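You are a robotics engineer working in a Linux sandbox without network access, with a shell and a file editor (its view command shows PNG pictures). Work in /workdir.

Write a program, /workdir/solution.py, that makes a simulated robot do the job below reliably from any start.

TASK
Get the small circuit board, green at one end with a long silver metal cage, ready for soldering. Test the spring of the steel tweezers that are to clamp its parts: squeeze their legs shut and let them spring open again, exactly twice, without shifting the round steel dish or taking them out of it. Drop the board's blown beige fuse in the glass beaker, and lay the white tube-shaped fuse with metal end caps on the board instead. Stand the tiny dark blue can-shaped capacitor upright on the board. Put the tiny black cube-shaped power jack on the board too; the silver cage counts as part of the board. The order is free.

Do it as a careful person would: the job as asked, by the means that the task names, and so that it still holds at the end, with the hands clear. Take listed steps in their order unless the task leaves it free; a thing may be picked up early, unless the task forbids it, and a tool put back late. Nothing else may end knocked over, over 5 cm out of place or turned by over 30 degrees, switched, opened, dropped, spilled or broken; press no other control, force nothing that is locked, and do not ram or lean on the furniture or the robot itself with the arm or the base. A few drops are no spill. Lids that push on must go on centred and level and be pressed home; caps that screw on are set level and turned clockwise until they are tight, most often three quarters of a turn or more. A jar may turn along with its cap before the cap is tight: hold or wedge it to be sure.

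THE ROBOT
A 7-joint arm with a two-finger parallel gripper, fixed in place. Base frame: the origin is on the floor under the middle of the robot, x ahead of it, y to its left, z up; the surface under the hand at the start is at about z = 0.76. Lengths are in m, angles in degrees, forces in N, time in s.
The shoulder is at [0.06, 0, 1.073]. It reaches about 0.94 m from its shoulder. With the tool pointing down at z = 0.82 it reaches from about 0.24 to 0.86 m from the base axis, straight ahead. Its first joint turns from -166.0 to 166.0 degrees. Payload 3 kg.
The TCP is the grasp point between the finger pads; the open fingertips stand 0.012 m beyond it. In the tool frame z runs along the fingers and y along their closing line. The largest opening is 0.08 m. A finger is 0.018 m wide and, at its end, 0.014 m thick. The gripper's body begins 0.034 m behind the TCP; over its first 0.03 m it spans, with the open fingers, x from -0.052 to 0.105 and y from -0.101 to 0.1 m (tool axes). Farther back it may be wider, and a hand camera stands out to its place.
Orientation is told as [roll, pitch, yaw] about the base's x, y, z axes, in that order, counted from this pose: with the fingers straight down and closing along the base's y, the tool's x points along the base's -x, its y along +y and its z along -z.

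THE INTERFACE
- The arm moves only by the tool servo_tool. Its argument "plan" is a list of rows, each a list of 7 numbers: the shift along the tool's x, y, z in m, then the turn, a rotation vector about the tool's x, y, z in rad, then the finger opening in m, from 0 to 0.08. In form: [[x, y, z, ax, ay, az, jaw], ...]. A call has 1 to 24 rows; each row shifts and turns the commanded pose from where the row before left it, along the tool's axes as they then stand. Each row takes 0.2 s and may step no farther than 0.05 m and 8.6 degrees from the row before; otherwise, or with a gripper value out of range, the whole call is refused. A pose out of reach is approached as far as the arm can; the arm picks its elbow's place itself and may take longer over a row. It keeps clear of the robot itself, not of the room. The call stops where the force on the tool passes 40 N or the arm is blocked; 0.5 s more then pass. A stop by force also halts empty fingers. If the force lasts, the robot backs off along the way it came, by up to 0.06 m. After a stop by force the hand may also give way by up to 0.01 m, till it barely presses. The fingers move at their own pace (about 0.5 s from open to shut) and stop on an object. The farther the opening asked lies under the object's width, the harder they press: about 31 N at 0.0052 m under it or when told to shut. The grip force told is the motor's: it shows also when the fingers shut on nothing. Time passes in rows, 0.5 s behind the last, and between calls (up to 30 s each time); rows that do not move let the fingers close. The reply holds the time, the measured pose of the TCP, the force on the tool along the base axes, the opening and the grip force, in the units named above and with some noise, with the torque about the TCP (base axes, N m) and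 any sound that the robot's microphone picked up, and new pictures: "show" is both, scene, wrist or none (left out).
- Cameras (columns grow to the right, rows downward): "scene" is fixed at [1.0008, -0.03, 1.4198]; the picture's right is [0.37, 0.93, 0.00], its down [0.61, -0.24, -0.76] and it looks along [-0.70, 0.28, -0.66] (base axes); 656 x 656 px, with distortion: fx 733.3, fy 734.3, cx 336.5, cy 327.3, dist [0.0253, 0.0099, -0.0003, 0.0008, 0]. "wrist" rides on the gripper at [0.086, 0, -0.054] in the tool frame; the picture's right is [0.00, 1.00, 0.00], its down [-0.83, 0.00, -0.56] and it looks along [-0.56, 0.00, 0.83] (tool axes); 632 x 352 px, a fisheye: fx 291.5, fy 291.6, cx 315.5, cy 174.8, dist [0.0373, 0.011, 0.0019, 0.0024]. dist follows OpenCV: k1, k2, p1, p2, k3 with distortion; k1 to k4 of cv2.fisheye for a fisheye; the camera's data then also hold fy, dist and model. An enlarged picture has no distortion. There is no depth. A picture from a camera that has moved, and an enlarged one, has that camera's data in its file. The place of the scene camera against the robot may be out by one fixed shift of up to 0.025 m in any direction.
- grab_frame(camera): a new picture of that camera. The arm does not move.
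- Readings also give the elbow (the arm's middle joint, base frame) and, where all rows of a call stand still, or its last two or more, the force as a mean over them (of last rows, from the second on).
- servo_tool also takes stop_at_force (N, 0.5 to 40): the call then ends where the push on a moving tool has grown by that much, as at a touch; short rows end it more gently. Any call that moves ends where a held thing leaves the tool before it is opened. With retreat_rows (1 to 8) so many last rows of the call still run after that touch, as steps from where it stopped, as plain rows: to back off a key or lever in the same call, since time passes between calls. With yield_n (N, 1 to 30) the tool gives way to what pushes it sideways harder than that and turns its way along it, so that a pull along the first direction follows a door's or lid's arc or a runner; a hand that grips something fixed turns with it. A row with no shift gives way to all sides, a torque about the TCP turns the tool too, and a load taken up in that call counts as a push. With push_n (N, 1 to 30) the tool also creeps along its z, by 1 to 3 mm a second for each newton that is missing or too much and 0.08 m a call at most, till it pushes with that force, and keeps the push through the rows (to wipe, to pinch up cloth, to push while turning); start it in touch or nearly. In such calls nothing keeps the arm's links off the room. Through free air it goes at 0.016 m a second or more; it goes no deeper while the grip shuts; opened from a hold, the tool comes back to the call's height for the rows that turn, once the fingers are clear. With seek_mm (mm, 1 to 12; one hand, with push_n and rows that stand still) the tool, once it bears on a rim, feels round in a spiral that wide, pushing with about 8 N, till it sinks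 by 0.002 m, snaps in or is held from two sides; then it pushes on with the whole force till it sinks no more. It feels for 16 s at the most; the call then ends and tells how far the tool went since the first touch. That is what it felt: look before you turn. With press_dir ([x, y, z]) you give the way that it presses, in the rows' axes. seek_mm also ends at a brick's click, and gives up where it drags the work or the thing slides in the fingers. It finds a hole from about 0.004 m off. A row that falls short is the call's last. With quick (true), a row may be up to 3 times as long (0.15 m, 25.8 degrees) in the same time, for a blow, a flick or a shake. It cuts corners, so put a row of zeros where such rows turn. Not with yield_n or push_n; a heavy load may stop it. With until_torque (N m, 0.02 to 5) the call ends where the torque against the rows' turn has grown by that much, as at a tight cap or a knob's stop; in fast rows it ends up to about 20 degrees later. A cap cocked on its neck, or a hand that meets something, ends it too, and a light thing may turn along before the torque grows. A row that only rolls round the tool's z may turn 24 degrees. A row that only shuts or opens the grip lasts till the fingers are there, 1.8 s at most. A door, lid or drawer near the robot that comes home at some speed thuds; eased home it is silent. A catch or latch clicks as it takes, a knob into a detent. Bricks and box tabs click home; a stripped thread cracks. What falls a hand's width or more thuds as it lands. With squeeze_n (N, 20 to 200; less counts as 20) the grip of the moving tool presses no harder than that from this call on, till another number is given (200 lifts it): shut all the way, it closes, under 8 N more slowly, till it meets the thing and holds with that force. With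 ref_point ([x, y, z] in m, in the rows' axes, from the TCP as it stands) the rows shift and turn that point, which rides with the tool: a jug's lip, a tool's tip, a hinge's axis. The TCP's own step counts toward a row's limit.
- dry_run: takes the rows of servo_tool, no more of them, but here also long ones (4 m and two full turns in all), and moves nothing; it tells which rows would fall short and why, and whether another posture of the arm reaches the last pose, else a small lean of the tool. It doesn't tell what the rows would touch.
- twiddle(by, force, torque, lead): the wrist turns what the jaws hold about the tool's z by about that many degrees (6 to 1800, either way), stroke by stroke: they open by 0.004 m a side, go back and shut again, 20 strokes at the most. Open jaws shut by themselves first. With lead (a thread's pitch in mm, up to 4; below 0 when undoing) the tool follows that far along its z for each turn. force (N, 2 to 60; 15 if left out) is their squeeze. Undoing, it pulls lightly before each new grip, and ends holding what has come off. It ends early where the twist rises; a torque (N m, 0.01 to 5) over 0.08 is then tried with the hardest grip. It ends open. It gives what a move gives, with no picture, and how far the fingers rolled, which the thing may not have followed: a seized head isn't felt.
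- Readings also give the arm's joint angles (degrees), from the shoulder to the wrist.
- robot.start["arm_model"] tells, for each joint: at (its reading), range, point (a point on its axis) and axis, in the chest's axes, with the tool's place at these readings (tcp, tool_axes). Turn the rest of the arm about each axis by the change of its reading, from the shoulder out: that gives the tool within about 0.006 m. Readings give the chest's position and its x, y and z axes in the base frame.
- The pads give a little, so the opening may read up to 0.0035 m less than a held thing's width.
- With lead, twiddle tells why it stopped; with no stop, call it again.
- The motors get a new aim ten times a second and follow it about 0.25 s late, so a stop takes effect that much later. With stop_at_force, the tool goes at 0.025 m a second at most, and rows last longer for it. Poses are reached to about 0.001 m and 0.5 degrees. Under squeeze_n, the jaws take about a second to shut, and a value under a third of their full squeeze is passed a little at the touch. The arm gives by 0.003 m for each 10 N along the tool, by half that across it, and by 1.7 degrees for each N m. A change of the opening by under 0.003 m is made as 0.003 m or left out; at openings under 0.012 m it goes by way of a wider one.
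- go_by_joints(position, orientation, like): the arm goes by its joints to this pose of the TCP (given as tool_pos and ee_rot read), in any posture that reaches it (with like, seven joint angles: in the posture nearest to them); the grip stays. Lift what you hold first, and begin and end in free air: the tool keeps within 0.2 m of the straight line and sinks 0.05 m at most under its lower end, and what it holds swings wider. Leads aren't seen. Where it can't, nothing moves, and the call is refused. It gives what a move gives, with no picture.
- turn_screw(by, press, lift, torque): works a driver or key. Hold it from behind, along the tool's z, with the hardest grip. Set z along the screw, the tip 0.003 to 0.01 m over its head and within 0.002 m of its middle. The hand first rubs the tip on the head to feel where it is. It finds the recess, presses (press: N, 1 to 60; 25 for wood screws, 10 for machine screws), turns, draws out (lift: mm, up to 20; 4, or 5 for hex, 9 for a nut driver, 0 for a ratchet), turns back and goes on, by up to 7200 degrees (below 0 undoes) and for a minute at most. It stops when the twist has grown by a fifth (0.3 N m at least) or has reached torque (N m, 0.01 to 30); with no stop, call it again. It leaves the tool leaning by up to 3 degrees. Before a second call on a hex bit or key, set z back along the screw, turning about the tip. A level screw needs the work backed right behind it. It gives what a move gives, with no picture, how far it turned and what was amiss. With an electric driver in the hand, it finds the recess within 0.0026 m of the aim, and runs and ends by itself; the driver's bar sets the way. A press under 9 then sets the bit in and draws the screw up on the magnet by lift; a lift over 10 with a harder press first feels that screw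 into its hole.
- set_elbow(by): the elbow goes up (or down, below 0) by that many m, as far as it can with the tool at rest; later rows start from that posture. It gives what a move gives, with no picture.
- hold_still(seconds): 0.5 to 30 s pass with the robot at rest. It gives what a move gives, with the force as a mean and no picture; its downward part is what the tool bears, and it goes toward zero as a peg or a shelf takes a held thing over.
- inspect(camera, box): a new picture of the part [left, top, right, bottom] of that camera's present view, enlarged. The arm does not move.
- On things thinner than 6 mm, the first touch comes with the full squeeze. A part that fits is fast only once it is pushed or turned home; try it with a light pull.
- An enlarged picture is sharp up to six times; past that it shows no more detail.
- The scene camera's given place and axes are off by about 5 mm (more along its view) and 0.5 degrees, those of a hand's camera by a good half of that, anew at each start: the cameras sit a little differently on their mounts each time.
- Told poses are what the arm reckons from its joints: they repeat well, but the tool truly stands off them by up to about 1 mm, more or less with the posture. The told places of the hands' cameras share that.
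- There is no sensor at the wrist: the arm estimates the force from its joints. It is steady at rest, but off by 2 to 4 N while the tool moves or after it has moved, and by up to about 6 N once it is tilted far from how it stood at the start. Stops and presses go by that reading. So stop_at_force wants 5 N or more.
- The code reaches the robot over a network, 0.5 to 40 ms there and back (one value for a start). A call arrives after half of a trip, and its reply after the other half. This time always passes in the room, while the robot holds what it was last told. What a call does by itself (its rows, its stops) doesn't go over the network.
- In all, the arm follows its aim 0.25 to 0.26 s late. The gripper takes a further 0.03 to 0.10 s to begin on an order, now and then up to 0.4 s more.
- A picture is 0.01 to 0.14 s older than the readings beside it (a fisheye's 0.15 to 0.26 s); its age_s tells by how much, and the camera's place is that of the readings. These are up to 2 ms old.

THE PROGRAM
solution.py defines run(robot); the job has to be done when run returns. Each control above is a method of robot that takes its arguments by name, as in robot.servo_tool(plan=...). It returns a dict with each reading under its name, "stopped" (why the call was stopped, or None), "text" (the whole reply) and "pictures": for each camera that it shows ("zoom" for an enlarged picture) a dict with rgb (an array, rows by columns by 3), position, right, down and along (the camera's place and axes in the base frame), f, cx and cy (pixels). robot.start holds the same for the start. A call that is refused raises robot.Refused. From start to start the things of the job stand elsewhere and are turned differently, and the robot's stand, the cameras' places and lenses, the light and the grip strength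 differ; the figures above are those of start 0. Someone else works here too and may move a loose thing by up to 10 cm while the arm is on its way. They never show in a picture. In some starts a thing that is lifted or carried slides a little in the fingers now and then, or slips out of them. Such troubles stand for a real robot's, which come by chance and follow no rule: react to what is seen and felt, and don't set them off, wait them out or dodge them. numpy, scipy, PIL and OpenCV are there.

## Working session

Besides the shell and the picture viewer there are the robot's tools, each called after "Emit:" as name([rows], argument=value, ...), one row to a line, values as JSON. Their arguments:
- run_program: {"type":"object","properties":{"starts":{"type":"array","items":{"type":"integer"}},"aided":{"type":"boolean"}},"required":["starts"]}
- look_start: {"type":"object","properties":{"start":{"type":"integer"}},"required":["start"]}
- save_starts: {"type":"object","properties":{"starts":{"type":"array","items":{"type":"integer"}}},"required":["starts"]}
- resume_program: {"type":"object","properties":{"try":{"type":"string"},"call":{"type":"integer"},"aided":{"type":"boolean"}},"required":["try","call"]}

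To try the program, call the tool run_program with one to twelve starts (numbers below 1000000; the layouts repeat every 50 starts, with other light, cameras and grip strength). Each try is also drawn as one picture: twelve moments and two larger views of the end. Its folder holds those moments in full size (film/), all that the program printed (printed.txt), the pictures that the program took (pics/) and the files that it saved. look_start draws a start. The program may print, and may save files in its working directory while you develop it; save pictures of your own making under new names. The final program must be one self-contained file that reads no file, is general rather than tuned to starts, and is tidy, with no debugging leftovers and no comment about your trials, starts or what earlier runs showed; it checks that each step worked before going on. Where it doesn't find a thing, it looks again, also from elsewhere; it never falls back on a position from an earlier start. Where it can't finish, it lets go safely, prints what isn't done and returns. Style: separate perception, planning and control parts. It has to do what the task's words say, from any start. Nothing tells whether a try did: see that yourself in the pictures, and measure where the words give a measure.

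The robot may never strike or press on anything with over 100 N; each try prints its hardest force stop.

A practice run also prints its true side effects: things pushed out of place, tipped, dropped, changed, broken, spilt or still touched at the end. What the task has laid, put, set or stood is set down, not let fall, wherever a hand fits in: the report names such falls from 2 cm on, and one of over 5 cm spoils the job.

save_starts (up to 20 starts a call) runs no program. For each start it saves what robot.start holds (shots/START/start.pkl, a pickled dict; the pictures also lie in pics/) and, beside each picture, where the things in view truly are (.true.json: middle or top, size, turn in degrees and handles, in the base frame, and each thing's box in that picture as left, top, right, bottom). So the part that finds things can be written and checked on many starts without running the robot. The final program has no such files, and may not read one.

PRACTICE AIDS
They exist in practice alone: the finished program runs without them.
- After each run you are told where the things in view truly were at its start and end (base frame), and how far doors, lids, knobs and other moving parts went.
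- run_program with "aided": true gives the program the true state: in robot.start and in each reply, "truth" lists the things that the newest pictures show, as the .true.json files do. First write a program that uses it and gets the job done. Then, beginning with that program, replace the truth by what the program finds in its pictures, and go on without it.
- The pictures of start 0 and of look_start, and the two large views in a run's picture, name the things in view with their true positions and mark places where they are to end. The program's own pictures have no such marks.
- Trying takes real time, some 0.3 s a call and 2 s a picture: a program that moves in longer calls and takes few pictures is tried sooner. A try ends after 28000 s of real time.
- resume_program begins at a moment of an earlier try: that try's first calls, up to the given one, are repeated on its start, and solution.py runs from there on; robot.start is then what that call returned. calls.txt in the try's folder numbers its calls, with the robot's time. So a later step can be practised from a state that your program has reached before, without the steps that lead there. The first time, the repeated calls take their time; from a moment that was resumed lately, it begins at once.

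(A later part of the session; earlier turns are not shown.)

```bash
cd /workdir && ls && cat build.sh && wc -l src/*.py && cat src/p0_head.py && cat src/p2_planning.py
```

```text
__pycache__
acc.py
bm.py
bm1.py
bm2.py
bm3.py
bm4.py
bm5.py
bm6.py
bm7.py
build.sh
cal0.py
cal1.py
caps.pkl
collect.py
devlib.py
ds.py
e1.py
e2.py
edit.py
ff.pkl
ff2.pkl
final_v4.py
final_v5.py
fl.py
joints.txt
lg.sh
lint.py
log.txt
mounts.pkl
mounts0.pkl
pics
runs
shortlog.sh
shots
solution.py
src
src_v1
src_v2
src_v3
src_v4
src_v5
start0
stats.py
t1.py
t10.py
t11.py
t12.py
t13.py
t14.py
t15.py
t16.py
t17.py
t18.py
t19.py
t2.py
t20.py
t21.py
t22.py
t23.py
t24.py
t25.py
t26.py
t27.py
t28.py
t29.py
t3.py
t30.py
t31.py
t32.py
t33.py
t34.py
t35.py
t36.py
t37.py
t38.py
t39.py
t4.py
t5.py
t6.py
t7.py
t8.py
t9.py
tail_collect.py
tail_env.py
tail_flat.py
tail_rel.py
tail_res.py
tail_strike.py
tail_tip.py
tools.py
v
#!/bin/bash
cd /workdir; cat src/p0_head.py src/p1_perception.py src/p2_planning.py src/p3_control.py src/p4_job.py > solution.py
[ "$1" = dev ] && cat src/dev_tail.py $2 >> solution.py
python -m py_compile solution.py && wc -l solution.py
   64 src/dev_tail.py
  140 src/p0_head.py
  525 src/p1_perception.py
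  454 src/p2_planning.py
  162 src/p3_control.py
  463 src/p4_job.py
 1808 total
"""Get the card slot board ready for soldering.

The hand's camera surveys the bench and finds each thing by the edges of its known shape. Views taken
side by side tell what stands around it, and the hand's pose is planned clear of that. The tweezers are
squeezed twice where they lie, the beige fuse is dropped in the beaker, and the white fuse, the power
jack and the capacitor are set on the board's cage. Each step is checked, and tried again if it failed.

Parts of this file: geometry, perception, planning, control, and the job itself.
Lengths are in m, angles in degrees, forces in N.
"""
from contextlib import suppress
from dataclasses import dataclass, replace
from heapq import heappop, heappush
from itertools import islice, product

import cv2
import numpy as np
from scipy import ndimage
from scipy.optimize import least_squares
from scipy.signal import detrend
from scipy.sparse.csgraph import connected_components
from scipy.spatial import cKDTree
from scipy.spatial.transform import Rotation

BENCH_Z = 0.76
SHOULDER = np.array([0.06, 0.0, 1.073])
CAMERA_AT = np.array([0.086, 0.0, -0.054])
MAX_OPENING = 0.08


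# ----------------------------------------------------------------------------------------------
# Geometry
# ----------------------------------------------------------------------------------------------

def wrap(angle, period=360.0):
    return (angle + period / 2) % period - period / 2


def heading(angle):
    """The level unit vector that points along this angle."""
    return np.array([np.cos(np.radians(angle)), np.sin(np.radians(angle)), 0.0])


def azimuth(vector):
    return float(np.degrees(np.arctan2(vector[1], vector[0])))


def turn_z(angle):
    return np.column_stack([heading(angle), heading(angle + 90), [0.0, 0.0, 1.0]])


def up(height):
    return np.array([0.0, 0.0, height])


def at_height(point, z):
    return np.array([point[0], point[1], z])


def gap_xy(a, b):
    return np.linalg.norm(np.asarray(a)[..., :2] - np.asarray(b)[..., :2], axis=-1)


@dataclass(frozen=True)
class Pose:
    """A pose of the TCP whose closing line is level.

    The camera looks along yaw; a positive lean points the fingers that way too.
    """
    pos: np.ndarray
    yaw: float
    lean: float = 0.0

    @property
    def axes(self):
        tilt = Rotation.from_euler("y", -self.lean, degrees=True).as_matrix()
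        return turn_z(self.yaw) @ tilt @ np.diag([-1.0, 1.0, -1.0])

    def shifted(self, by):
        return replace(self, pos=self.pos + by)

    def raised_to(self, z):
        return replace(self, pos=at_height(self.pos, z))

    def steps_to(self, goal, step, turn=7.0):
        """The poses on the straight way to goal, without this one."""
        swing = np.hypot(goal.yaw - self.yaw, goal.lean - self.lean)
        count = int(np.ceil(max(np.linalg.norm(goal.pos - self.pos) / step, swing / turn, 1e-6)))
        return [Pose(self.pos + t * (goal.pos - self.pos), self.yaw + t * (goal.yaw - self.yaw),
                     self.lean + t * (goal.lean - self.lean))
                for t in np.arange(1, count + 1) / count]


class View:
    """A picture of the hand's camera, with the lens and the place it was taken from."""

    def __init__(self, picture, mount=np.zeros(6)):
        self.picture = picture
        self.rgb = np.ascontiguousarray(picture["rgb"], dtype=np.uint8)
        told = np.array([picture["right"], picture["down"], picture["along"]], float)
        self.axes = Rotation.from_rotvec(mount[3:]).as_matrix().T @ told
        self.pos = np.asarray(picture["position"], float) + mount[:3] @ told
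        self.focal = np.array([picture["f"], picture.get("fy", picture["f"])], float)
        self.centre = np.array([picture["cx"], picture["cy"]], float)
        self.fisheye = picture["dist"][:4] if picture.get("model") == "fisheye" else None
        self.size = np.array(self.rgb.shape[1::-1])

    def remounted(self, mount):
        return View(self.picture, mount)

    def project(self, points):
        return self.project_local((np.asarray(points) - self.pos) @ self.axes.T)

    def project_local(self, local):
        flat = local[..., :2] / np.maximum(local[..., 2:], 1e-3)
        if self.fisheye is not None:
            radius = np.maximum(np.linalg.norm(flat, axis=-1, keepdims=True), 1e-9)
            flat = flat * self._bend(np.arctan(radius)) / radius
        return flat * self.focal + self.centre

    def _bend(self, angle):
        return angle * np.polyval([*self.fisheye[::-1], 1.0], angle ** 2)

    def rays(self, pixels):
        flat = (np.asarray(pixels, float) - self.centre) / self.focal
        if self.fisheye is not None:
            radius = np.maximum(np.linalg.norm(flat, axis=-1, keepdims=True), 1e-9)
            angles = np.linspace(0.0, 1.45, 600)
            flat = flat * np.tan(np.interp(radius, self._bend(angles), angles)) / radius
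        return np.concatenate([flat, np.ones_like(flat[..., :1])], axis=-1) @ self.axes

    def on_plane(self, pixels, z):
        rays = self.rays(pixels)
        return self.pos + rays * ((z - self.pos[2]) / np.minimum(rays[..., 2], -1e-3))[..., None]

    def contains(self, pixels, border=2):
        return np.all((pixels >= border) & (pixels <= self.size - 1 - border), axis=-1)

    def pixel_size(self, point):
        return float((np.asarray(point) - self.pos) @ self.axes[2] / self.focal[0])


# ----------------------------------------------------------------------------------------------
# Planning: the things of the job and what is known of them
# ----------------------------------------------------------------------------------------------

@dataclass(frozen=True)
class Grip:
    """A way to hold a thing: the closing line's angle in its frame, and its width along that line.

    Jaws that close up to `slack` degrees off that line turn the thing into it. They close `offset`
    from its middle, along its x, with their tips `tip_lift` above its foot or higher by up to `play`.
    A grip that stands a lying thing up takes it at the first of its `righting` leans, and sets it
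    down at the second.
    """
    angle: float
    width: float
    slack: float
    tip_lift: float
    cost: float = 0.0
    offset: float = 0.0
    play: float = 0.003
    righting: tuple = None


JACK_GRIPS = [Grip(0, 0.011, 30, 0.003), Grip(90, 0.014, 25, 0.003, cost=0.2)]
GRIPS = {
    FUSE: [Grip(0, FUSE_LENGTH, 8, 0.001, cost=3.0),
           *(Grip(90, FUSE_WIDTH, 45, 0.001, cost=abs(offset) * 250, offset=offset, play=0.002)
             for offset in (-0.013, -0.007, 0.0, 0.007, 0.013))],
    JACK: JACK_GRIPS,
    JACK_ON_SIDE: JACK_GRIPS,
    JACK_ON_END: [Grip(angle, 0.0125, 30, 0.004) for angle in (0, 90)],
    CAPACITOR: [Grip(0, 0.01, 180, 0.006)],
    CAPACITOR_LYING: [Grip(270, 0.01, 25, 0.001, offset=0.007, play=0.002, righting=(32, -54)),
                      Grip(90, 0.01, 25, 0.001, cost=1.0, offset=0.007, play=0.002, righting=(-48, 36)),
                      Grip(90, 0.01, 25, 0.001, cost=6.0, play=0.002)],
}


@dataclass(frozen=True)
class Thing:
    """A thing of the job. It has the first of its shapes, or another once it has fallen over.

    A part belongs at `spot` along the board. The two fuses are told apart by their `warmth`,
    which is the range of how much redder they are than the cage.
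    """
    name: str
    shapes: tuple
    spot: float = 0.0
    warmth: tuple = None


THE_BOARD = Thing("board", (BOARD,))
THE_DISH = Thing("dish", (DISH,))
THE_TWEEZERS = Thing("tweezers", (TWEEZERS,))
THE_BEAKER = Thing("beaker", (BEAKER,))
OLD_FUSE = Thing("beige fuse", (FUSE,), warmth=(0.04, 0.6))
NEW_FUSE = Thing("white fuse", (FUSE,), -0.026, warmth=(-0.35, 0.04))
THE_JACK = Thing("power jack", (JACK, JACK_ON_SIDE, JACK_ON_END), -0.047)
THE_CAPACITOR = Thing("capacitor", (CAPACITOR, CAPACITOR_LYING), -0.004)
PARTS = (OLD_FUSE, NEW_FUSE, THE_JACK, THE_CAPACITOR)

CAGE_Z = BENCH_Z + BOARD.height
CAGE_SEAMS = (-0.051, 0.005)
DISH_FLOOR_Z = BENCH_Z + 0.015
BEAKER_FLOOR_Z = BENCH_Z + 0.009


def home_of(part):
    return THE_BEAKER if part is OLD_FUSE else THE_BOARD


class Bench:
    """Where the job's things are known or supposed to be, and points on the tops of all other things.

    `handled` are the parts that the hand has been at, and `bumps` the poses that it made for when it
    met something unseen.
    """

    def __init__(self):
        self.seen = {}
        self.supposed = {}
        self.handled = set()
        self.bumps = []
        self.clutter = np.empty((0, 3))

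    def shapes_of(self, thing):
        return thing.shapes if thing in self.handled else thing.shapes[:1]

    def covers(self, thing, points, margin=0.0):
        """Which of the points lie over the thing."""
        if thing not in self.seen:
            return np.zeros(np.shape(points)[:-1], bool)
        sighting = self.seen[thing]
        local, rim = (points - sighting.pos) @ turn_z(sighting.yaw), sighting.shape.rim
        return ((local[..., None, :] - rim.points) * rim.normals).sum(axis=-1).max(axis=-1) < margin

    def is_on_level_cage(self, points, margin=0.0):
        """Whether the points lie between the cage's two dark seams. Beyond them its top slopes away."""
        board = self.seen[THE_BOARD]
        along = (points - board.pos) @ heading(board.yaw)
        return bool(np.all((along > CAGE_SEAMS[0] + margin) & (along < CAGE_SEAMS[1] - margin)))

    def doubt(self, thing):
        if thing in self.seen:
            self.supposed[thing] = self.seen.pop(thing).pos

    def note(self, thing, sighting, clutter):
        self.seen[thing] = sighting
        outdated = (gap_xy(self.clutter, sighting.pos) < 0.06) & (self.clutter[:, 2] < BENCH_Z + 0.03)
        self.clutter = thinned(np.vstack([self.clutter[~outdated], clutter]), 0.003)
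        for known in self.seen:
            if known is not THE_TWEEZERS:
                own = self.covers(known, self.clutter, 0.008) & (self.clutter[:, 2] < self.seen[known].pos[2] + 0.02)
                self.clutter = self.clutter[~own]

    def forget_clutter(self, point):
        self.clutter = self.clutter[gap_xy(self.clutter, point) > 0.15]

    def support_z(self, point):
        """The height of what a part at this point rests on."""
        if self.covers(THE_BEAKER, point):
            return BEAKER_FLOOR_Z
        if self.covers(THE_DISH, point):
            return DISH_FLOOR_Z
        return CAGE_Z if self.covers(THE_BOARD, point) else BENCH_Z

    def bump_cost(self, pose):
        """The cost of putting the fingers, or the whole hand, where they met something before."""
        cost = 0.0
        for bump in self.bumps:
            if gap_xy(bump.pos, pose.pos) < 0.015:
                cost += 4 * max(1 - (wrap(bump.yaw - pose.yaw, 180) / 60) ** 2, 0) * (gap_xy(bump.pos, pose.pos) < 0.01)
                cost += 10 * (abs(wrap(bump.yaw - pose.yaw)) < 18 and abs(bump.lean - pose.lean) < 7)
        return cost

    def obstacles(self, *but):
        return np.vstack([self.clutter] + [self.seen[thing].rim for thing in self.seen if thing not in but])


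# ----------------------------------------------------------------------------------------------
# Planning: where the hand can go
# ----------------------------------------------------------------------------------------------

UPPER_ARM, FOREARM = 0.327, 0.393
TIP_LENGTH, FINGER_HALF_BREADTH = 0.012, 0.009
TURN_RANGE = (-100, 190)
SIDES = (0, 80, -70)
LEANS = (0, 10, 20, 26, 32, -10, -20, -30, -40)
CARRYING_Z, SAFE_Z = BENCH_Z + 0.1, BENCH_Z + 0.21
TURNING_RADIUS = 0.68
# A turned hand stands out toward the tall things at the back of the bench, so it looks from higher up.
TURNED_LOOK_HEIGHT = 0.4

# The hand as boxes in the tool frame: low corner, high corner, and the room wanted around it.
HAND = [((-0.022, -0.102, -0.055), (0.022, 0.102, -0.034), 0.016),
        ((-0.031, -0.102, -0.10), (0.031, 0.102, -0.055), 0.016),
        ((-0.052, -0.017, -0.077), (-0.028, 0.017, -0.04), 0.016),
        ((0.03, -0.016, -0.075), (0.07, 0.016, -0.034), 0.012),
        ((0.07, -0.016, -0.075), (0.105, 0.016, -0.045), 0.012),
        ((-0.045, -0.045, -0.21), (0.045, 0.045, -0.10), 0.016),
        ((-0.065, -0.065, -0.35), (0.065, 0.065, -0.21), 0.016)]


def finger_boxes(opening):
    half, boxes = opening / 2, []
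    for thickness, top, bottom in ((0.014, -0.007, TIP_LENGTH), (0.026, -0.034, -0.007)):
        boxes += [((-FINGER_HALF_BREADTH, side, top), (FINGER_HALF_BREADTH, side + thickness, bottom), 0.006)
                  for side in (half, -half - thickness)]
    return boxes


def tip_drop(lean):
    """How far the lowest corner of the fingertips lies under the TCP."""
    return TIP_LENGTH * np.cos(np.radians(lean)) + 0.0085 * abs(np.sin(np.radians(lean)))


def wrist_centre(pose):
    """Where the forearm ends: behind the hand, and off its axis toward the shoulder."""
    along = pose.axes[:, 2]
    behind = pose.pos - 0.207 * along
    aside = np.cross(along, np.cross(SHOULDER - behind, along))
    return behind + 0.088 * aside / np.linalg.norm(aside)


def wrist_box(pose):
    centre = (wrist_centre(pose) - pose.pos) @ pose.axes
    return centre - 0.055, centre + 0.055, 0.016


def in_reach(pose, limit=0.71):
    return np.linalg.norm(wrist_centre(pose) - SHOULDER) < limit and gap_xy(pose.pos, SHOULDER) > 0.21


def can_work_at(point):
    """Whether the fingers get to the point, if they lean out as far as they may."""
    return np.hypot(*point[:2]) > 0.28 and in_reach(Pose(point, azimuth(point), max(LEANS)), 0.72)


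def wrist_strain(pose):
    """A cost that grows as the wrist bends back toward its stop, which it does in leaning out near the base."""
    wrist = wrist_centre(pose) - SHOULDER
    stretch = np.linalg.norm(wrist)
    at_wrist = np.arccos(min((stretch ** 2 + FOREARM ** 2 - UPPER_ARM ** 2) / (2 * FOREARM * stretch), 1.0))
    forearm_pitch = np.arccos(wrist[2] / stretch) + at_wrist
    outward_lean = np.arcsin(pose.axes[:, 2] @ heading(azimuth(wrist)))
    return max(np.degrees(forearm_pitch + outward_lean) - 185, 0.0) / 2


def columns(tops, middle, radius=0.28):
    """Points that fill the space from the bench up to the tops near a place."""
    tops = thinned(tops[gap_xy(tops, middle) < radius], 0.004)
    layers = [tops[tops[:, 2] - drop > BENCH_Z] - up(drop) for drop in np.arange(0, 0.3, 0.012)]
    return np.vstack(layers)


def crowding(pose, boxes, solid):
    """A cost that is 0 with room to spare, 9 at a touch, and more where the hand would overlap."""
    if len(solid) < 2:
        return 0.0
    local, cost = ((solid - pose.pos) @ pose.axes).astype(np.float32), 0.0
    for low, high, room in boxes:
        beyond = np.maximum(np.subtract(low, local, dtype=np.float32), np.subtract(local, high, dtype=np.float32))
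        beyond = beyond[beyond.max(axis=1) < room]
        if len(beyond) > 1:
            gaps = np.linalg.norm(np.maximum(beyond, 0), axis=1) + np.minimum(beyond.max(axis=1), 0)
            cost = max(cost, (3 * max(1 - np.partition(gaps, 1)[1] / room, 0)) ** 2)
    return cost


@dataclass(frozen=True)
class Move:
    """A pose to work at, and the opening that the jaws need there."""
    pose: Pose
    opening: float
    cost: float = 0.0
    grip: Grip = None

    def backed_off(self, distance):
        return self.pose.shifted(up(0.01) - distance * self.pose.axes[:, 2])


@dataclass(frozen=True)
class Hold:
    """A part in the hand, and the move that took it.

    With the hand at `lean`, the part is as it should be set down. Its shape, its foot's place and
    its turn are told for that lean, in the hand's level frame.
    """
    part: Thing
    grasp: Move
    lean: float
    shape: Shape
    foot: np.ndarray
    turn: float

    @classmethod
    def taken(cls, part, sighting, grasp):
        grip, pose = grasp.grip, grasp.pose
        facing = 1 if heading(sighting.yaw) @ heading(pose.yaw) > 0 else -1
        if not grip.righting:
            foot = np.array([-facing * grip.offset, 0.0, sighting.foot_z - pose.pos[2]])
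            return cls(part, grasp, pose.lean, sighting.shape, foot, 90 * facing - grip.angle)
        lean, upright = grip.righting[1], part.shapes[0]
        bottom = [-facing * (grip.offset + upright.height / 2), 0.0, sighting.pos[2] - pose.pos[2]]
        foot = Rotation.from_euler("y", pose.lean - lean, degrees=True).apply(bottom)
        return cls(part, grasp, lean, upright, foot, 0.0)

    @property
    def release_opening(self):
        return self.grasp.grip.width + 0.01

    def pose_over(self, point, yaw, lean):
        """The pose that puts the part's foot at the point."""
        return Pose(point - turn_z(yaw) @ self.foot, yaw, lean)

    def foot_at(self, pose):
        return pose.pos + turn_z(pose.yaw) @ self.foot


def best_moves(moves, bench, obstacles):
    """The moves that are in reach and have room, the cheapest first once crowding and bumps are counted in."""
    if not moves:
        return
    solid = columns(obstacles, moves[len(moves) // 2].pose.pos)
    queue = sorted((move.cost + bench.bump_cost(move.pose), False, i) for i, move in enumerate(moves))
    while queue:
        cost, is_final, i = heappop(queue)
        move = moves[i]
        if is_final:
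            yield replace(move, cost=cost)
        elif in_reach(move.pose) and in_reach(move.backed_off(0.1)):
            boxes = [*HAND, *finger_boxes(move.opening), wrist_box(move.pose)]
            crowded = crowding(move.pose, boxes, solid) + crowding(move.backed_off(0.1), boxes, solid) / 2
            if crowded < 25:
                heappush(queue, (cost + crowded + wrist_strain(move.pose), True, i))


def hand_yaws(point, yaw, step):
    """The hand's yaws over a point, `step` apart and in line with yaw, each with a small cost."""
    turns = np.arange(-360, 360, step) + wrap(yaw - azimuth(point), step)
    room = np.minimum(turns - TURN_RANGE[0], TURN_RANGE[1] - turns)
    costs = abs(turns) / 200 + np.maximum(20 - room, 0) / 20
    return list(zip(azimuth(point) + turns[room >= 0], costs[room >= 0]))


def plan_grasps(part, bench):
    sighting, moves = bench.seen[part], []
    for grip, (yaw, turn_cost) in product(GRIPS[sighting.shape], hand_yaws(sighting.pos, sighting.yaw, 5)):
        skew = abs(wrap(yaw + 90 - sighting.yaw - grip.angle, 360 if grip.righting else 180))
        if not sighting.shape.period:
            skew = 0.0
        if skew > grip.slack:
            continue
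        middle = sighting.point(grip.offset)
        rim = (sighting.rim - middle) @ turn_z(yaw)
        span = 2 * abs(rim[abs(rim[:, 0]) < FINGER_HALF_BREADTH + 0.003, 1]).max()
        leans = [(grip.righting[0], 0.0)] if grip.righting else [(lean, (lean / 20) ** 2) for lean in LEANS]
        for (lean, lean_cost), (room, room_cost) in product(leans, ((0.014, 0.0), (0.009, 1.0))):
            pos = at_height(middle, sighting.foot_z + grip.tip_lift + tip_drop(lean))
            cost = grip.cost + turn_cost + lean_cost + room_cost + skew / 30 + (skew / 25) ** 2
            moves.append(Move(Pose(pos, yaw, lean), span + room, cost, grip))
    beneath = [thing for thing in (THE_BOARD,) if bench.covers(thing, sighting.pos)]
    return best_moves(moves, bench, bench.obstacles(part, *beneath))


def plan_placings(hold, bench):
    """Ways to set the held part on the cage, near its spot and clear of the other parts.

    The fuse leaves the most room if it lies across the cage. Only the jack may stand on a slope.
    """
    board, part, moves = bench.seen[THE_BOARD], hold.part, []
    obstacles = bench.obstacles(part, THE_BOARD)
    neighbours = cKDTree(obstacles[obstacles[:, 2] > CAGE_Z + 0.002, :2])
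    for x, y in product(part.spot + np.arange(-16, 17) * 0.004, (-0.003, -0.01, 0.004)):
        foot = board.point(x, y)
        if not bench.covers(THE_BOARD, foot, -0.0085) or not (part is THE_JACK or bench.is_on_level_cage(foot, 0.0045)):
            continue
        for yaw, turn_cost in hand_yaws(foot, board.yaw, 15):
            rim = foot + hold.shape.rim.points[::2] @ turn_z(yaw + hold.turn).T
            gap = neighbours.query(rim[:, :2])[0].min()
            if gap > 0.003 and bench.covers(THE_BOARD, rim, -0.001).all():
                askew = abs(wrap(yaw + hold.turn - board.yaw - 90, 180)) * (hold.shape is FUSE)
                cost = turn_cost + askew / 30 + np.hypot(x - part.spot, 2 * y + 0.006) / 0.008
                moves.append(Move(hold.pose_over(foot, yaw, hold.lean), hold.release_opening,
                                  cost + max(0.008 - gap, 0) * 500))
    return best_moves(moves, bench, obstacles)


def plan_layings(hold, bench):
    """Ways to lay the capacitor on an open spot beside the board, turned so that the hand can stand it up."""
    board, moves = bench.seen[THE_BOARD], []
    obstacles = bench.obstacles(hold.part)
    neighbours = cKDTree(obstacles[:, :2])
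    for x, y in product(np.arange(-5, 6) * 0.02, (-0.08, -0.06, 0.055, 0.075)):
        foot = board.point(x, y, BENCH_Z - CAGE_Z)
        gap = neighbours.query(foot[:2])[0]
        if gap <= 0.02 or bench.support_z(foot) != BENCH_Z:
            continue
        for yaw, turn_cost in hand_yaws(foot, board.yaw, 15):
            askew = abs(wrap(yaw + hold.turn - azimuth(-foot) - 70))
            cost = turn_cost + askew / 15 + max(0.06 - gap, 0) * 100 + np.hypot(x + 0.02, y) * 10
            moves.append(Move(hold.pose_over(foot, yaw, hold.lean), hold.release_opening, cost))
    return best_moves(moves, bench, obstacles)


def plan_drops(hold, bench):
    """Ways to hold the part just over the beaker's mouth."""
    beaker = bench.seen[THE_BEAKER]
    moves = [Move(hold.pose_over(beaker.pos, yaw, lean).raised_to(beaker.pos[2] + 0.005 + tip_drop(lean)),
                  hold.release_opening, turn_cost + (lean / 20) ** 2)
             for (yaw, turn_cost), lean in product(hand_yaws(beaker.pos, 0.0, 15), LEANS)]
    return best_moves(moves, bench, bench.obstacles(THE_BEAKER))


def plan_squeezes(bench):
    """Ways to stand with one finger on each side of the tweezers, where their legs will meet."""
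    tweezers = bench.seen[THE_TWEEZERS]
    moves = [Move(Pose(at_height(tweezers.pos, DISH_FLOOR_Z + 0.0015 + tip_drop(lean)), yaw, lean), 0.03,
                  turn_cost + (lean / 10) ** 2)
             for (yaw, turn_cost), lean in product(hand_yaws(tweezers.pos, tweezers.yaw, 180), (0, 10, -10))]
    return best_moves(moves, bench, bench.obstacles(THE_TWEEZERS, THE_DISH))


def carried_along(placed, before, after):
    """A pose or a sighting, shifted and turned as a thing was between two sightings."""
    turn = after.yaw - before.yaw
    return replace(placed, pos=after.pos + turn_z(turn) @ (placed.pos - before.pos), yaw=placed.yaw + turn)


def route(start, goal, z):
    """Waypoints from start up to z, round the base where there is room to turn, and down to goal."""
    ends = [pose.raised_to(max(z, pose.pos[2])) for pose in (start, goal)]
    if gap_xy(start.pos, goal.pos) < 0.1 and abs(goal.yaw - start.yaw) < 20:
        return [*ends, goal]
    polar = np.array([[min(np.hypot(*pose.pos[:2]), TURNING_RADIUS), azimuth(pose.pos), pose.pos[2], pose.yaw]
                      for pose in ends])
    count = 2 + int(max(abs(polar[1, 1] - polar[0, 1]) / 15, abs(goal.yaw - start.yaw) / 60))
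    arc = [Pose(radius * heading(angle) + up(height), yaw) for radius, angle, height, yaw in np.linspace(*polar, count)]
    return [ends[0], *arc, ends[1], goal]


def carrying_route(start, goal, obstacles, lowest_z):
    """The lowest route on which the hand and its load pass well clear of all that is known."""
    boxes = HAND + [((-0.03, -0.04, -0.034), (0.03, 0.04, 0.022), 0.012)]
    for z in np.arange(lowest_z, SAFE_Z, 0.04):
        waypoints = route(start, goal, z)
        poses = [pose for a, b in zip(waypoints, waypoints[1:-1]) for pose in a.steps_to(b, 0.03, 15.0)]
        high = obstacles[obstacles[:, 2] > z - 0.06]
        if all(crowding(pose, boxes, columns(high, pose.pos)) < 3 for pose in poses):
            return waypoints
    return route(start, goal, max(lowest_z, SAFE_Z))


def rest_pose(angle):
    return Pose(0.48 * heading(angle) + up(1.13), angle)


def camera_pose(eye, yaw):
    return Pose(eye - Pose(eye, yaw).axes @ CAMERA_AT, yaw)


def look_pose(target, height, slant=20, turn=0, limit=0.665):
    """A pose in reach from which the camera looks down on the target, at about that slant."""
    yaw = azimuth(target) + turn
    ways = product(range(8, 50, 2), np.arange(0, 0.25, 0.02))
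    for slant, inward in sorted(ways, key=lambda way: abs(way[0] - slant) + 200 * way[1]):
        aside = heading(yaw) * height * np.tan(np.radians(slant)) + heading(azimuth(target)) * inward
        pose = camera_pose(at_height(target, BENCH_Z + height) - aside, yaw)
        if in_reach(pose, limit) and np.hypot(*pose.pos[:2]) > 0.32:
            break
    return pose


def search_poses(target, turn):
    return [look_pose(target, 0.41, 14, turn), look_pose(target, TURNED_LOOK_HEIGHT if turn else 0.33, 26, turn)]


def scan_poses(target, turn):
    first = look_pose(target, TURNED_LOOK_HEIGHT if turn else 0.36, turn=turn)
    return [first.shifted(turn_z(first.yaw) @ [ahead, left, 0.0])
            for ahead, left in ((0, 0), (-0.04, 0.02), (0.02, 0.04), (0.012, -0.045))]


def survey_poses(middle, second_round):
    """Poses from which the camera sees all of the bench. The second round looks closer, from elsewhere."""
    if second_round:
        rings = ((0.42, 1.12, range(-60, 61, 24), 90), (0.62, 1.12, range(56, -57, -16), 90),
                 (0.66, 1.12, range(-49, 50, 14), 0))
    else:
        rings = ((0.28, 1.17, (-48, -16, 16, 48), 0), (0.58, 1.17, (48, 24, 0, -24, -48), 0))
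    return [camera_pose(heading(middle + angle) * radius + up(z), middle + angle + turn)
            for radius, z, angles, turn in rings for angle in angles]
```

```bash
cd /workdir && cat src/p4_job.py; cat t39.py; cat edit.py
```

```text
# ----------------------------------------------------------------------------------------------
# The job: looking for things
# ----------------------------------------------------------------------------------------------

class NotFound(Exception):
    """A thing was looked for everywhere, in vain."""


class Scout:
    """Moves the camera about to find the things, and notes them on the bench."""

    def __init__(self, arm, eye, bench, middle):
        self.arm, self.eye, self.bench, self.middle = arm, eye, bench, middle
        self.cage_warmth = 0.0
        self.overviews = []

    def stand_at(self, pose):
        """Takes the camera to the pose, or as near to it as the arm reaches."""
        arm = self.arm
        if arm.is_twisted:
            arm.rest()
        pose = pose.raised_to(arm.above_strikes(pose.pos[2]))
        if not arm.move(*route(arm.pose, pose, arm.above_strikes(min(pose.pos[2], SAFE_Z))), settle=STILL_ROWS):
            if arm.reading["stopped"]:
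                raise Setback(arm.reading["stopped"])
            arm.rest()
            arm.move(*route(arm.pose, pose, arm.above_strikes(SAFE_Z)))
            arm.move(settle=STILL_ROWS)

    def survey(self, second_round=False):
        self.overviews = []
        for pose in survey_poses(self.middle, second_round):
            self.stand_at(pose)
            self.overviews.append(self.eye.overview())

    def learn_camera_and_light(self):
        """Measures the camera's mount, and the colour of the cage's grey, on the board."""
        arm, eye, views, finger_views = self.arm, self.eye, [], []
        board = self.find(THE_BOARD)
        target = board.point(-0.02)
        arm.set_jaws(FINGERTIPS_OPENING)
        for turn, height, slant in ((0, 0.34, 14), (-80, 0.24, 34), (0, 0.24, 16), (90, 0.30, 26), (170, 0.24, 14)):
            self.stand_at(look_pose(target, height, slant, turn, 0.69))
            views.append(eye.close_up(target, 0.06))
            if height < 0.32:
                tips = Sighting(FINGERTIPS, arm.pos + TIP_LENGTH * arm.axes[:, 2], arm.pose.yaw)
                finger_views.append((tips, eye.close_up(tips.pos, 0.027)))
        arm.set_jaws(MAX_OPENING)
        mount = calibrate(board, views, finger_views)
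        if mount is None:
            raise Setback("the views of the board do not agree")
        eye.mount = mount
        views = [view.remounted(mount) for view in views]
        self.cage_warmth = np.median([tone(CAGE_GREY, follow(board, view), view)[1] for view in views])

    def suits_place(self, thing, sighting):
        """Whether a fit of one of the thing's shapes can be this thing, by its place."""
        bench = self.bench
        if thing not in PARTS:
            return True
        if bench.covers(THE_BOARD, sighting.pos) and thing is not OLD_FUSE and thing not in bench.handled:
            return False
        # The plates beyond the cage's seams have nearly the outline of a fuse, so only a clear fit counts there.
        if (sighting.shape is FUSE and sighting.certainty < 1.27 and bench.covers(THE_BOARD, sighting.pos, 0.003)
                and not bench.is_on_level_cage(sighting.rim)):
            return False
        return not any(bench.covers(other, sighting.pos) for other in PARTS if sighting.shape not in other.shapes)

    def suits_colour(self, thing, sighting, view):
        """Whether a fit of a fuse's shape has the colour of this fuse. Other shapes test their own colours."""
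        if sighting.shape is not FUSE:
            return True
        brightness, warmth = tone(FUSE_BODY, sighting, view)
        if self.bench.covers(THE_BOARD, sighting.pos) and brightness < tone(FUSE_FLANKS, sighting, view)[0] + 0.12:
            return False
        return thing.warmth[0] < warmth - self.cage_warmth < thing.warmth[1]

    def is_like(self, thing, sighting, view):
        return self.suits_place(thing, sighting) and self.suits_colour(thing, sighting, view)

    def recognise(self, thing, views, near, within):
        """The best sighting of the thing around a point that all the views bear out."""
        bench, best = self.bench, Sighting(thing.shapes[0], near)
        if thing in PARTS:
            levels = {bench.support_z(near + within * heading(angle) * share)
                      for angle, share in product(range(0, 360, 30), (0, 0.5, 1))}
        else:
            levels = {DISH_FLOOR_Z if thing is THE_TWEEZERS else BENCH_Z}
        for shape in bench.shapes_of(thing):
            fits = [fit for view, level in product(views[:2], levels)
                    for fit in locate(shape, view, near, within, level)
                    if (len(levels) == 1 or bench.support_z(fit.pos) == level) and self.is_like(thing, fit, view)]
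            fits = [confirm(fit, views) for fit in distinct(sorted(fits, key=lambda fit: -fit.score), 0.003)[:4]]
            best = max([best, *(fit for fit in fits if self.suits_place(thing, fit))], key=lambda fit: fit.certainty)
            if best.certainty >= 1:
                break
        return facing_leads(best, views) if best.shape is CAPACITOR_LYING else best

    def scan(self, thing, near, turn=0):
        """Looks closely at a place from four sides. Notes the thing and its neighbours if it is there."""
        close_ups, frames = [], []
        for pose in scan_poses(near, turn):
            self.stand_at(pose)
            close_ups.append(self.eye.close_up(near, 0.1))
            if len(close_ups) == 2 and self.recognise(thing, close_ups, near, 0.025).certainty < 0.8:
                return None
            frames.append(self.eye.frame())
        sighting = self.recognise(thing, close_ups, near, 0.025)
        if sighting.certainty < 1 or gap_xy(frames[0].pos, frames[-1].pos) < 0.01:
            return None
        for close_up, frame in zip(close_ups, frames):
            fit = follow(sighting, close_up)
            if gap_xy(fit.pos, sighting.pos) < 0.002:
                close_up.pos, frame.pos = (view.pos + sighting.pos - fit.pos for view in (close_up, frame))
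        self.bench.note(thing, sighting, obstacles_around(sighting.pos, close_ups, frames))
        return sighting

    def hints(self, thing, views):
        """The places where the views may show the thing, the likeliest first."""
        fits = [fit for view in (view.remounted(self.eye.mount) for view in views)
                for shape in self.bench.shapes_of(thing) for fit in locate_anywhere(shape, view)
                if can_work_at(fit.pos) and abs(azimuth(fit.pos) - self.middle) < 70 and self.is_like(thing, fit, view)]
        fits.sort(key=lambda fit: -fit.score * fit.calm)
        return [fit.pos for fit in distinct(fits, 0.02) if fit.score * fit.calm > 0.25]

    def look_around(self, point, turn):
        views = []
        for pose in search_poses(point, turn):
            self.stand_at(pose)
            views.append(self.eye.close_up(point, 0.16))
        return views

    def find(self, thing, turn=0):
        """Scans one likely place after the other until the thing is found."""
        self.bench.doubt(thing)
        tried = {}
        for places, turn in self.places_to_look(thing, turn):
            in_vain = tried.setdefault(turn, [])
            for place in [place for place in places if all(gap_xy(place, other) > 0.01 for other in in_vain)][:3]:
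                sighting = self.scan(thing, place, turn)
                if sighting:
                    return sighting
                in_vain.append(place)
        raise NotFound(f"the {thing.name} is nowhere to be seen")

    def places_to_look(self, thing, turn):
        """Where the thing should be, around there from three sides, on the board, and all over the bench."""
        near = self.bench.supposed.get(thing)
        places = self.hints(thing, self.overviews) if near is None else [near]
        yield places, turn
        for place, side in product(places[:1], SIDES):
            hints = self.hints(thing, self.look_around(place, side))
            yield [hint for hint in hints if gap_xy(hint, place) < 0.2], side
        if thing in self.bench.handled and THE_BOARD in self.bench.seen:
            yield [self.bench.seen[THE_BOARD].point(x) for x in (-0.005, -0.04)], 0
        self.survey()
        yield self.hints(thing, self.overviews), 0
        self.survey(second_round=True)
        places = self.hints(thing, self.overviews)
        yield from ((places, side) for side in (*SIDES[1:], 0))

    def view_of(self, thing):
        sighting = self.bench.seen[thing]
        middle = sighting.point(-0.02 * (thing is THE_BOARD))
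        return self.eye.close_up(middle, min(sighting.shape.radius + 0.025, 0.06))

    def glance(self, thing):
        """The thing as the camera sees it from where the hand is, or None if it has gone."""
        before, view = self.bench.seen[thing], self.view_of(thing)
        now = refine(before, view)
        if now.certainty < 1.17:
            now = follow(before, view)
        if thing is THE_TWEEZERS:
            # Their long edges do not tell the place along them.
            now = replace(now, pos=now.point((before.pos - now.pos) @ heading(now.yaw)))
        if now.certainty < 0.8 or abs(now.yaw - before.yaw) > 12 or gap_xy(now.pos, before.pos) > 0.004:
            return None
        return now

    def is_still_there(self, thing):
        """Whether the thing keeps its place, by as much of it as the fingers leave in sight."""
        return refine(self.bench.seen[thing], self.view_of(thing)).certainty > 0.45

    def inspect(self, part, near):
        """The part as two views from close above show it around a point, or None."""
        views = []
        for turn, slant in ((0, 8), (70, 10)) if self.bench.covers(THE_BEAKER, near) else ((0, 20), (70, 20)):
            self.stand_at(look_pose(near, 0.27, slant, turn))
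            views.append(self.eye.close_up(near, 0.05))
        sighting = self.recognise(part, views, near, 0.015)
        return sighting if sighting.certainty > 0.9 else None


# ----------------------------------------------------------------------------------------------
# The job: its steps
# ----------------------------------------------------------------------------------------------

class Job:
    ATTEMPTS = 5

    def __init__(self, robot):
        scene = View(robot.start["pictures"]["scene"])
        middle = azimuth(scene.on_plane(scene.centre, BENCH_Z))
        self.robot = robot
        self.arm = Arm(robot, rest_pose(middle))
        self.bench = Bench()
        self.scout = Scout(self.arm, Eye(robot, self.arm), self.bench, middle)
        self.hold = None
        self.squeezes = 0
        self.tweezers_sprang_back = False
        self.slipped = set()
        self.undone = list(PARTS)

    def run(self):
        """Does the job. Gives what is left undone."""
        if not self.attempt(self.get_bearings):
            return ["nothing is done, for the board was not found"]
        self.attempt(self.test_tweezers)
        for _ in range(3):
            moved = [part for part in self.undone if self.attempt(self.move_part, part)]
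            self.attempt(self.check_parts)
            if not moved or not self.undone:
                break
        self.attempt(self.withdraw)
        faults = [f"the {part.name} is not in place at the {home_of(part).name}" for part in self.undone]
        if self.squeezes != 2:
            faults.append(f"the tweezers were squeezed {self.squeezes} times, not twice")
        elif not self.tweezers_sprang_back:
            faults.append("the tweezers were not seen to lie open in their place")
        return faults

    def attempt(self, step, *arguments):
        """Tries a step until it works, and frees the hand after each failure. Tells whether it worked."""
        for _ in range(self.ATTEMPTS):
            try:
                step(*arguments)
                return True
            except Exception as trouble:
                print(f"Trouble in {step.__name__}: {trouble}")
                with suppress(self.robot.Refused):
                    self.recover()
                if isinstance(trouble, NotFound):
                    break
        return False

    def recover(self):
        """Gets the hand free and empty. What it holds goes back to where it was picked up."""
        arm, hold = self.arm, self.hold
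        if hold and self.still_holds():
            self.back_out()
            if arm.move(*self.way_to(hold.grasp)):
                arm.feel_to(hold.grasp.backed_off(0.0))
                arm.lower_onto(hold.grasp.pose.shifted(up(-0.003)))
        if hold:
            self.bench.supposed[hold.part] = arm.pos
            if not self.still_holds():
                self.slipped.add(hold.part)
            arm.set_jaws(hold.grasp.opening)
        self.hold = None
        self.back_out()

    def back_out(self):
        pose, z = self.arm.pose, self.arm.above_strikes(CARRYING_Z if self.hold else SAFE_Z)
        if pose.pos[2] < z:
            clear = pose.shifted(up(0.003) - 0.05 * pose.axes[:, 2])
            self.arm.move(pose.shifted(up(0.003)), clear, clear.raised_to(max(clear.pos[2], z)), step=0.02)

    def withdraw(self):
        self.scout.stand_at(self.arm.rest_pose)

    def get_bearings(self):
        self.arm.set_jaws(MAX_OPENING)
        self.scout.survey()
        self.scout.learn_camera_and_light()

    def find(self, thing, turn=0):
        if thing is THE_BOARD:
            self.find_board(turn)
        elif thing is THE_TWEEZERS:
            dish = self.scout.find(THE_DISH, turn)
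            if not any(self.scout.scan(THE_TWEEZERS, dish.pos, turn) for turn in (0, 70, -70)):
                raise Setback("the tweezers are not to be seen in the dish")
        else:
            self.scout.find(thing, turn)

    def find_board(self, turn):
        """Finds the board. The parts on it are taken to have gone where it has."""
        seen = self.bench.seen
        before = seen.get(THE_BOARD)
        riders = [part for part in PARTS if part in seen and self.bench.covers(THE_BOARD, seen[part].pos)]
        after = self.scout.find(THE_BOARD, turn)
        for part in riders:
            seen[part] = carried_along(seen[part], before, after)

    def choose(self, thing, plan):
        """The best move of the plan that the arm can make. If there is none, the place is scanned anew."""
        for turn in (70, -70, None):
            if self.arm.is_twisted:
                self.arm.rest()
            for move in islice(plan(), 40):
                if self.arm.can_reach(*self.way_to(move), move.pose):
                    return move
            if turn:
                self.bench.forget_clutter(self.bench.seen[thing].pos)
                self.find(thing, turn)
        raise Setback(f"the hand has no free way to the {thing.name}")

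    def approach(self, thing, plan):
        """Brings the hand close over a thing, with more looks at it on the way. Gives the move to make there."""
        arm, scout, bench = self.arm, self.scout, self.bench
        doubted = None
        for _ in range(4):
            move = self.choose(thing, plan)
            if not self.hold:
                arm.set_jaws(move.opening)
            arm.go(*self.way_to(move), settle=STILL_ROWS)
            trusted = doubted is not None and gap_xy(doubted.pos, bench.seen[thing].pos) < 0.002
            doubted = bench.seen[thing]
            for distance in (0.045, 0.0):
                self.check_hold()
                now = scout.glance(thing) or (bench.seen[thing] if trusted else None)
                if now is None:
                    break
                move = replace(move, pose=carried_along(move.pose, bench.seen[thing], now))
                bench.seen[thing] = now
                if not arm.feel_to(move.backed_off(distance)):
                    self.check_hold()
                    bench.bumps.append(move.pose)
                    raise Setback(f"the hand met something on its way to the {thing.name}")
            else:
                if not self.hold or trusted or scout.is_still_there(thing):
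                    return move
            print(f"Lost sight of the {thing.name}; looking again.")
            self.back_out()
            self.find(thing)
        raise Setback(f"the {thing.name} does not stay in sight")

    def way_to(self, move):
        arm, goal = self.arm, move.backed_off(0.1)
        if self.hold:
            return carrying_route(arm.pose, goal, self.bench.obstacles(), arm.above_strikes(CARRYING_Z))
        return route(arm.pose, goal, arm.above_strikes(SAFE_Z))

    def settle_at(self, pose, play=0.002):
        """Lowers the hand the last bit, and makes sure that it rests on nothing."""
        if self.arm.lower_onto(pose) > play:
            self.check_hold()
            self.bench.bumps.append(pose)
            raise Setback("the hand came down on something")
        if self.arm.reading["stopped"]:
            self.arm.go(self.arm.pose.shifted(up(0.0008)))

    def test_tweezers(self):
        arm = self.arm
        if self.squeezes == 2:
            return
        self.find(THE_TWEEZERS)
        move = self.approach(THE_TWEEZERS, lambda: plan_squeezes(self.bench))
        self.settle_at(move.pose)
        while self.squeezes < 2:
            between = arm.set_jaws(0.0)
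            shut = between < 0.003 and ("click" in arm.reading["text"] or between > 0.0008)
            self.squeezes += shut
            self.robot.hold_still(seconds=0.5)
            arm.set_jaws(move.opening)
            self.robot.hold_still(seconds=1.0)
            if not shut:
                raise Setback("the jaws did not shut the tweezers")
        arm.go(move.backed_off(0.0), move.backed_off(0.1), step=0.02, settle=STILL_ROWS)
        self.tweezers_sprang_back = self.scout.glance(THE_TWEEZERS) is not None

    def still_holds(self):
        return self.arm.opening > 0.002

    def check_hold(self):
        if self.hold and not self.still_holds():
            raise Setback(f"the {self.hold.part.name} has slipped out")

    def move_part(self, part):
        bench, home = self.bench, home_of(part)
        if part is OLD_FUSE and part not in bench.seen:
            self.find(THE_BOARD)
            bench.supposed.setdefault(part, bench.seen[THE_BOARD].point(-0.02))
        if home not in bench.seen:
            self.find(home)
        self.find(part)
        if self.is_at_home(part) and (home is THE_BEAKER or part not in self.slipped):
            return
        self.pick_up(part)
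        if self.hold.shape is CAPACITOR_LYING:
            self.set_down(plan_layings)
            self.find(part)
            self.pick_up(part)
        if part is OLD_FUSE:
            self.drop_in_beaker()
        else:
            self.set_down(plan_placings)
        if not self.is_in_place(part):
            raise Setback(f"the {part.name} is not to be seen where it was let go")

    def pick_up(self, part):
        arm = self.arm
        move = self.approach(part, lambda: plan_grasps(part, self.bench))
        self.bench.handled.add(part)
        self.settle_at(move.pose, move.grip.play)
        if not -0.004 < arm.set_jaws(0.0) - move.grip.width < 0.0025:
            self.bench.bumps.append(move.pose)
            arm.set_jaws(move.opening)
            raise Setback(f"the jaws did not close on the {part.name}")
        self.hold = Hold.taken(part, self.bench.seen[part], replace(move, pose=arm.pose))
        self.bench.doubt(part)
        self.slipped.discard(part)
        arm.go(move.backed_off(0.0), move.backed_off(0.05), step=0.015)
        self.check_hold()

    def let_go(self, move):
        self.check_hold()
        self.arm.set_jaws(move.opening)
        self.bench.supposed[self.hold.part], self.hold = self.hold.foot_at(move.pose), None
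        self.arm.go(move.backed_off(0.0), move.backed_off(0.02), step=0.008)
        self.arm.go(move.backed_off(0.1))

    def drop_in_beaker(self):
        move = self.approach(THE_BEAKER, lambda: plan_drops(self.hold, self.bench))
        self.settle_at(move.pose)
        self.let_go(move)

    def set_down(self, plan):
        move = self.approach(THE_BOARD, lambda: plan(self.hold, self.bench))
        self.arm.lower_onto(move.pose.shifted(up(-0.003)))
        if self.arm.reading["stopped"]:
            self.arm.go(self.arm.pose.shifted(up(0.0003)))
        self.let_go(move)

    def check_parts(self):
        """Looks which of the parts have not ended where they belong."""
        for home in (THE_BEAKER, THE_BOARD):
            self.find(home)
        self.undone = [part for part in PARTS if not self.is_in_place(part)]

    def is_in_place(self, part):
        bench, home = self.bench, home_of(part)
        bench.doubt(part)
        near = bench.supposed.get(part) if home is THE_BOARD else bench.seen[home].pos
        if near is None or not bench.covers(home, near, 0.02):
            return False
        sighting = self.scout.inspect(part, near)
        if sighting:
            bench.seen[part] = sighting
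        return sighting is not None and self.is_at_home(part)

    def is_at_home(self, part):
        bench, sighting = self.bench, self.bench.seen[part]
        if not bench.covers(home_of(part), sighting.pos):
            return False
        return part is not THE_CAPACITOR or (sighting.shape is CAPACITOR and bench.is_on_level_cage(sighting.pos))


def run(robot):
    faults = Job(robot).run()
    print("Not done: " + "; ".join(faults) + "." if faults else "The board is ready for soldering.")
from ds import *
from multiprocessing import Pool
import copy
def hold(part,lean,shape=None):
    shape=shape or part.shapes[0];g=GRIPS[shape][3 if shape is FUSE else 0]
    if lean in(-54,36): 
        shape=CAPACITOR_LYING;g=GRIPS[shape][0 if lean==-54 else 1];lean=g.righting[0]
    s=Sighting(shape,np.array([.5,0,BENCH_Z+shape.height]),(90-g.angle))
    return Hold.taken(part,s,Move(Pose(np.array([.5,0,BENCH_Z+g.tip_lift+tip_drop(lean)]),0.,lean),.02,0,g))
def work(f):
    out=[]
    for leans in ((0,0,0),(32,0,32),(-20,0,-54),(20,20,36)):
        b,_=bench_of(f)
        for p in PARTS: b.seen.pop(p,None)
        B=b.seen[THE_BOARD];row=[]
        for part,lean in zip(PARTS[1:],leans):
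            h=hold(part,lean);m=next(iter(plan_placings(h,b)),None)
            if m is None: row.append((99,0,0,0));continue
            foot=h.foot_at(m.pose);b.seen[part]=Sighting(h.shape,foot+up(h.shape.height),m.pose.yaw+h.turn)
            l=(foot-B.pos)@turn_z(B.yaw)*1000;row.append((round(float(m.cost),1),round(l[0]),round(l[1]),round(abs(wrap(m.pose.yaw+h.turn-B.yaw-90,180)))))
        out.append((f.split('/')[1],leans,row))
    return out
if __name__=='__main__':
    F={}
    for r in sorted(glob.glob('runs/0[1-4]*_start*')):
        P=sorted(glob.glob(r+'/bench_*plan_placings.pkl'))
        if P and int(r[5:8])>=14: F[int(r.split('start')[1])%50]=P[0]
    print(len(F));R=sum(Pool().map(work,list(F.values())),[])
    C=np.array([[x[0] for x in r[2]] for r in R]);print(len(R),'cost pct 50/90/max',np.percentile(C,[50,90,100],axis=0).T)
    for r in sorted(R,key=lambda r:-max(x[0] for x in r[2]))[:14]: print(r)
def sub(f,a,b):
    f='/workdir/src/'+{0:'p0_head',1:'p1_perception',2:'p2_planning',3:'p3_control',4:'p4_job',5:'dev_tail'}[f]+'.py'
    s=open(f).read();assert s.count(a)==1,(f,a,s.count(a));open(f,'w').write(s.replace(a,b))
def between(f,a,b,new):
    f='/workdir/src/'+{0:'p0_head',1:'p1_perception',2:'p2_planning',3:'p3_control',4:'p4_job',5:'dev_tail'}[f]+'.py'
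    s=open(f).read();assert s.count(a)==1,(f,a,s.count(a));i=s.index(a);j=s.index(b,i) if b else len(s);open(f,'w').write(s[:i]+new+s[j:])
```

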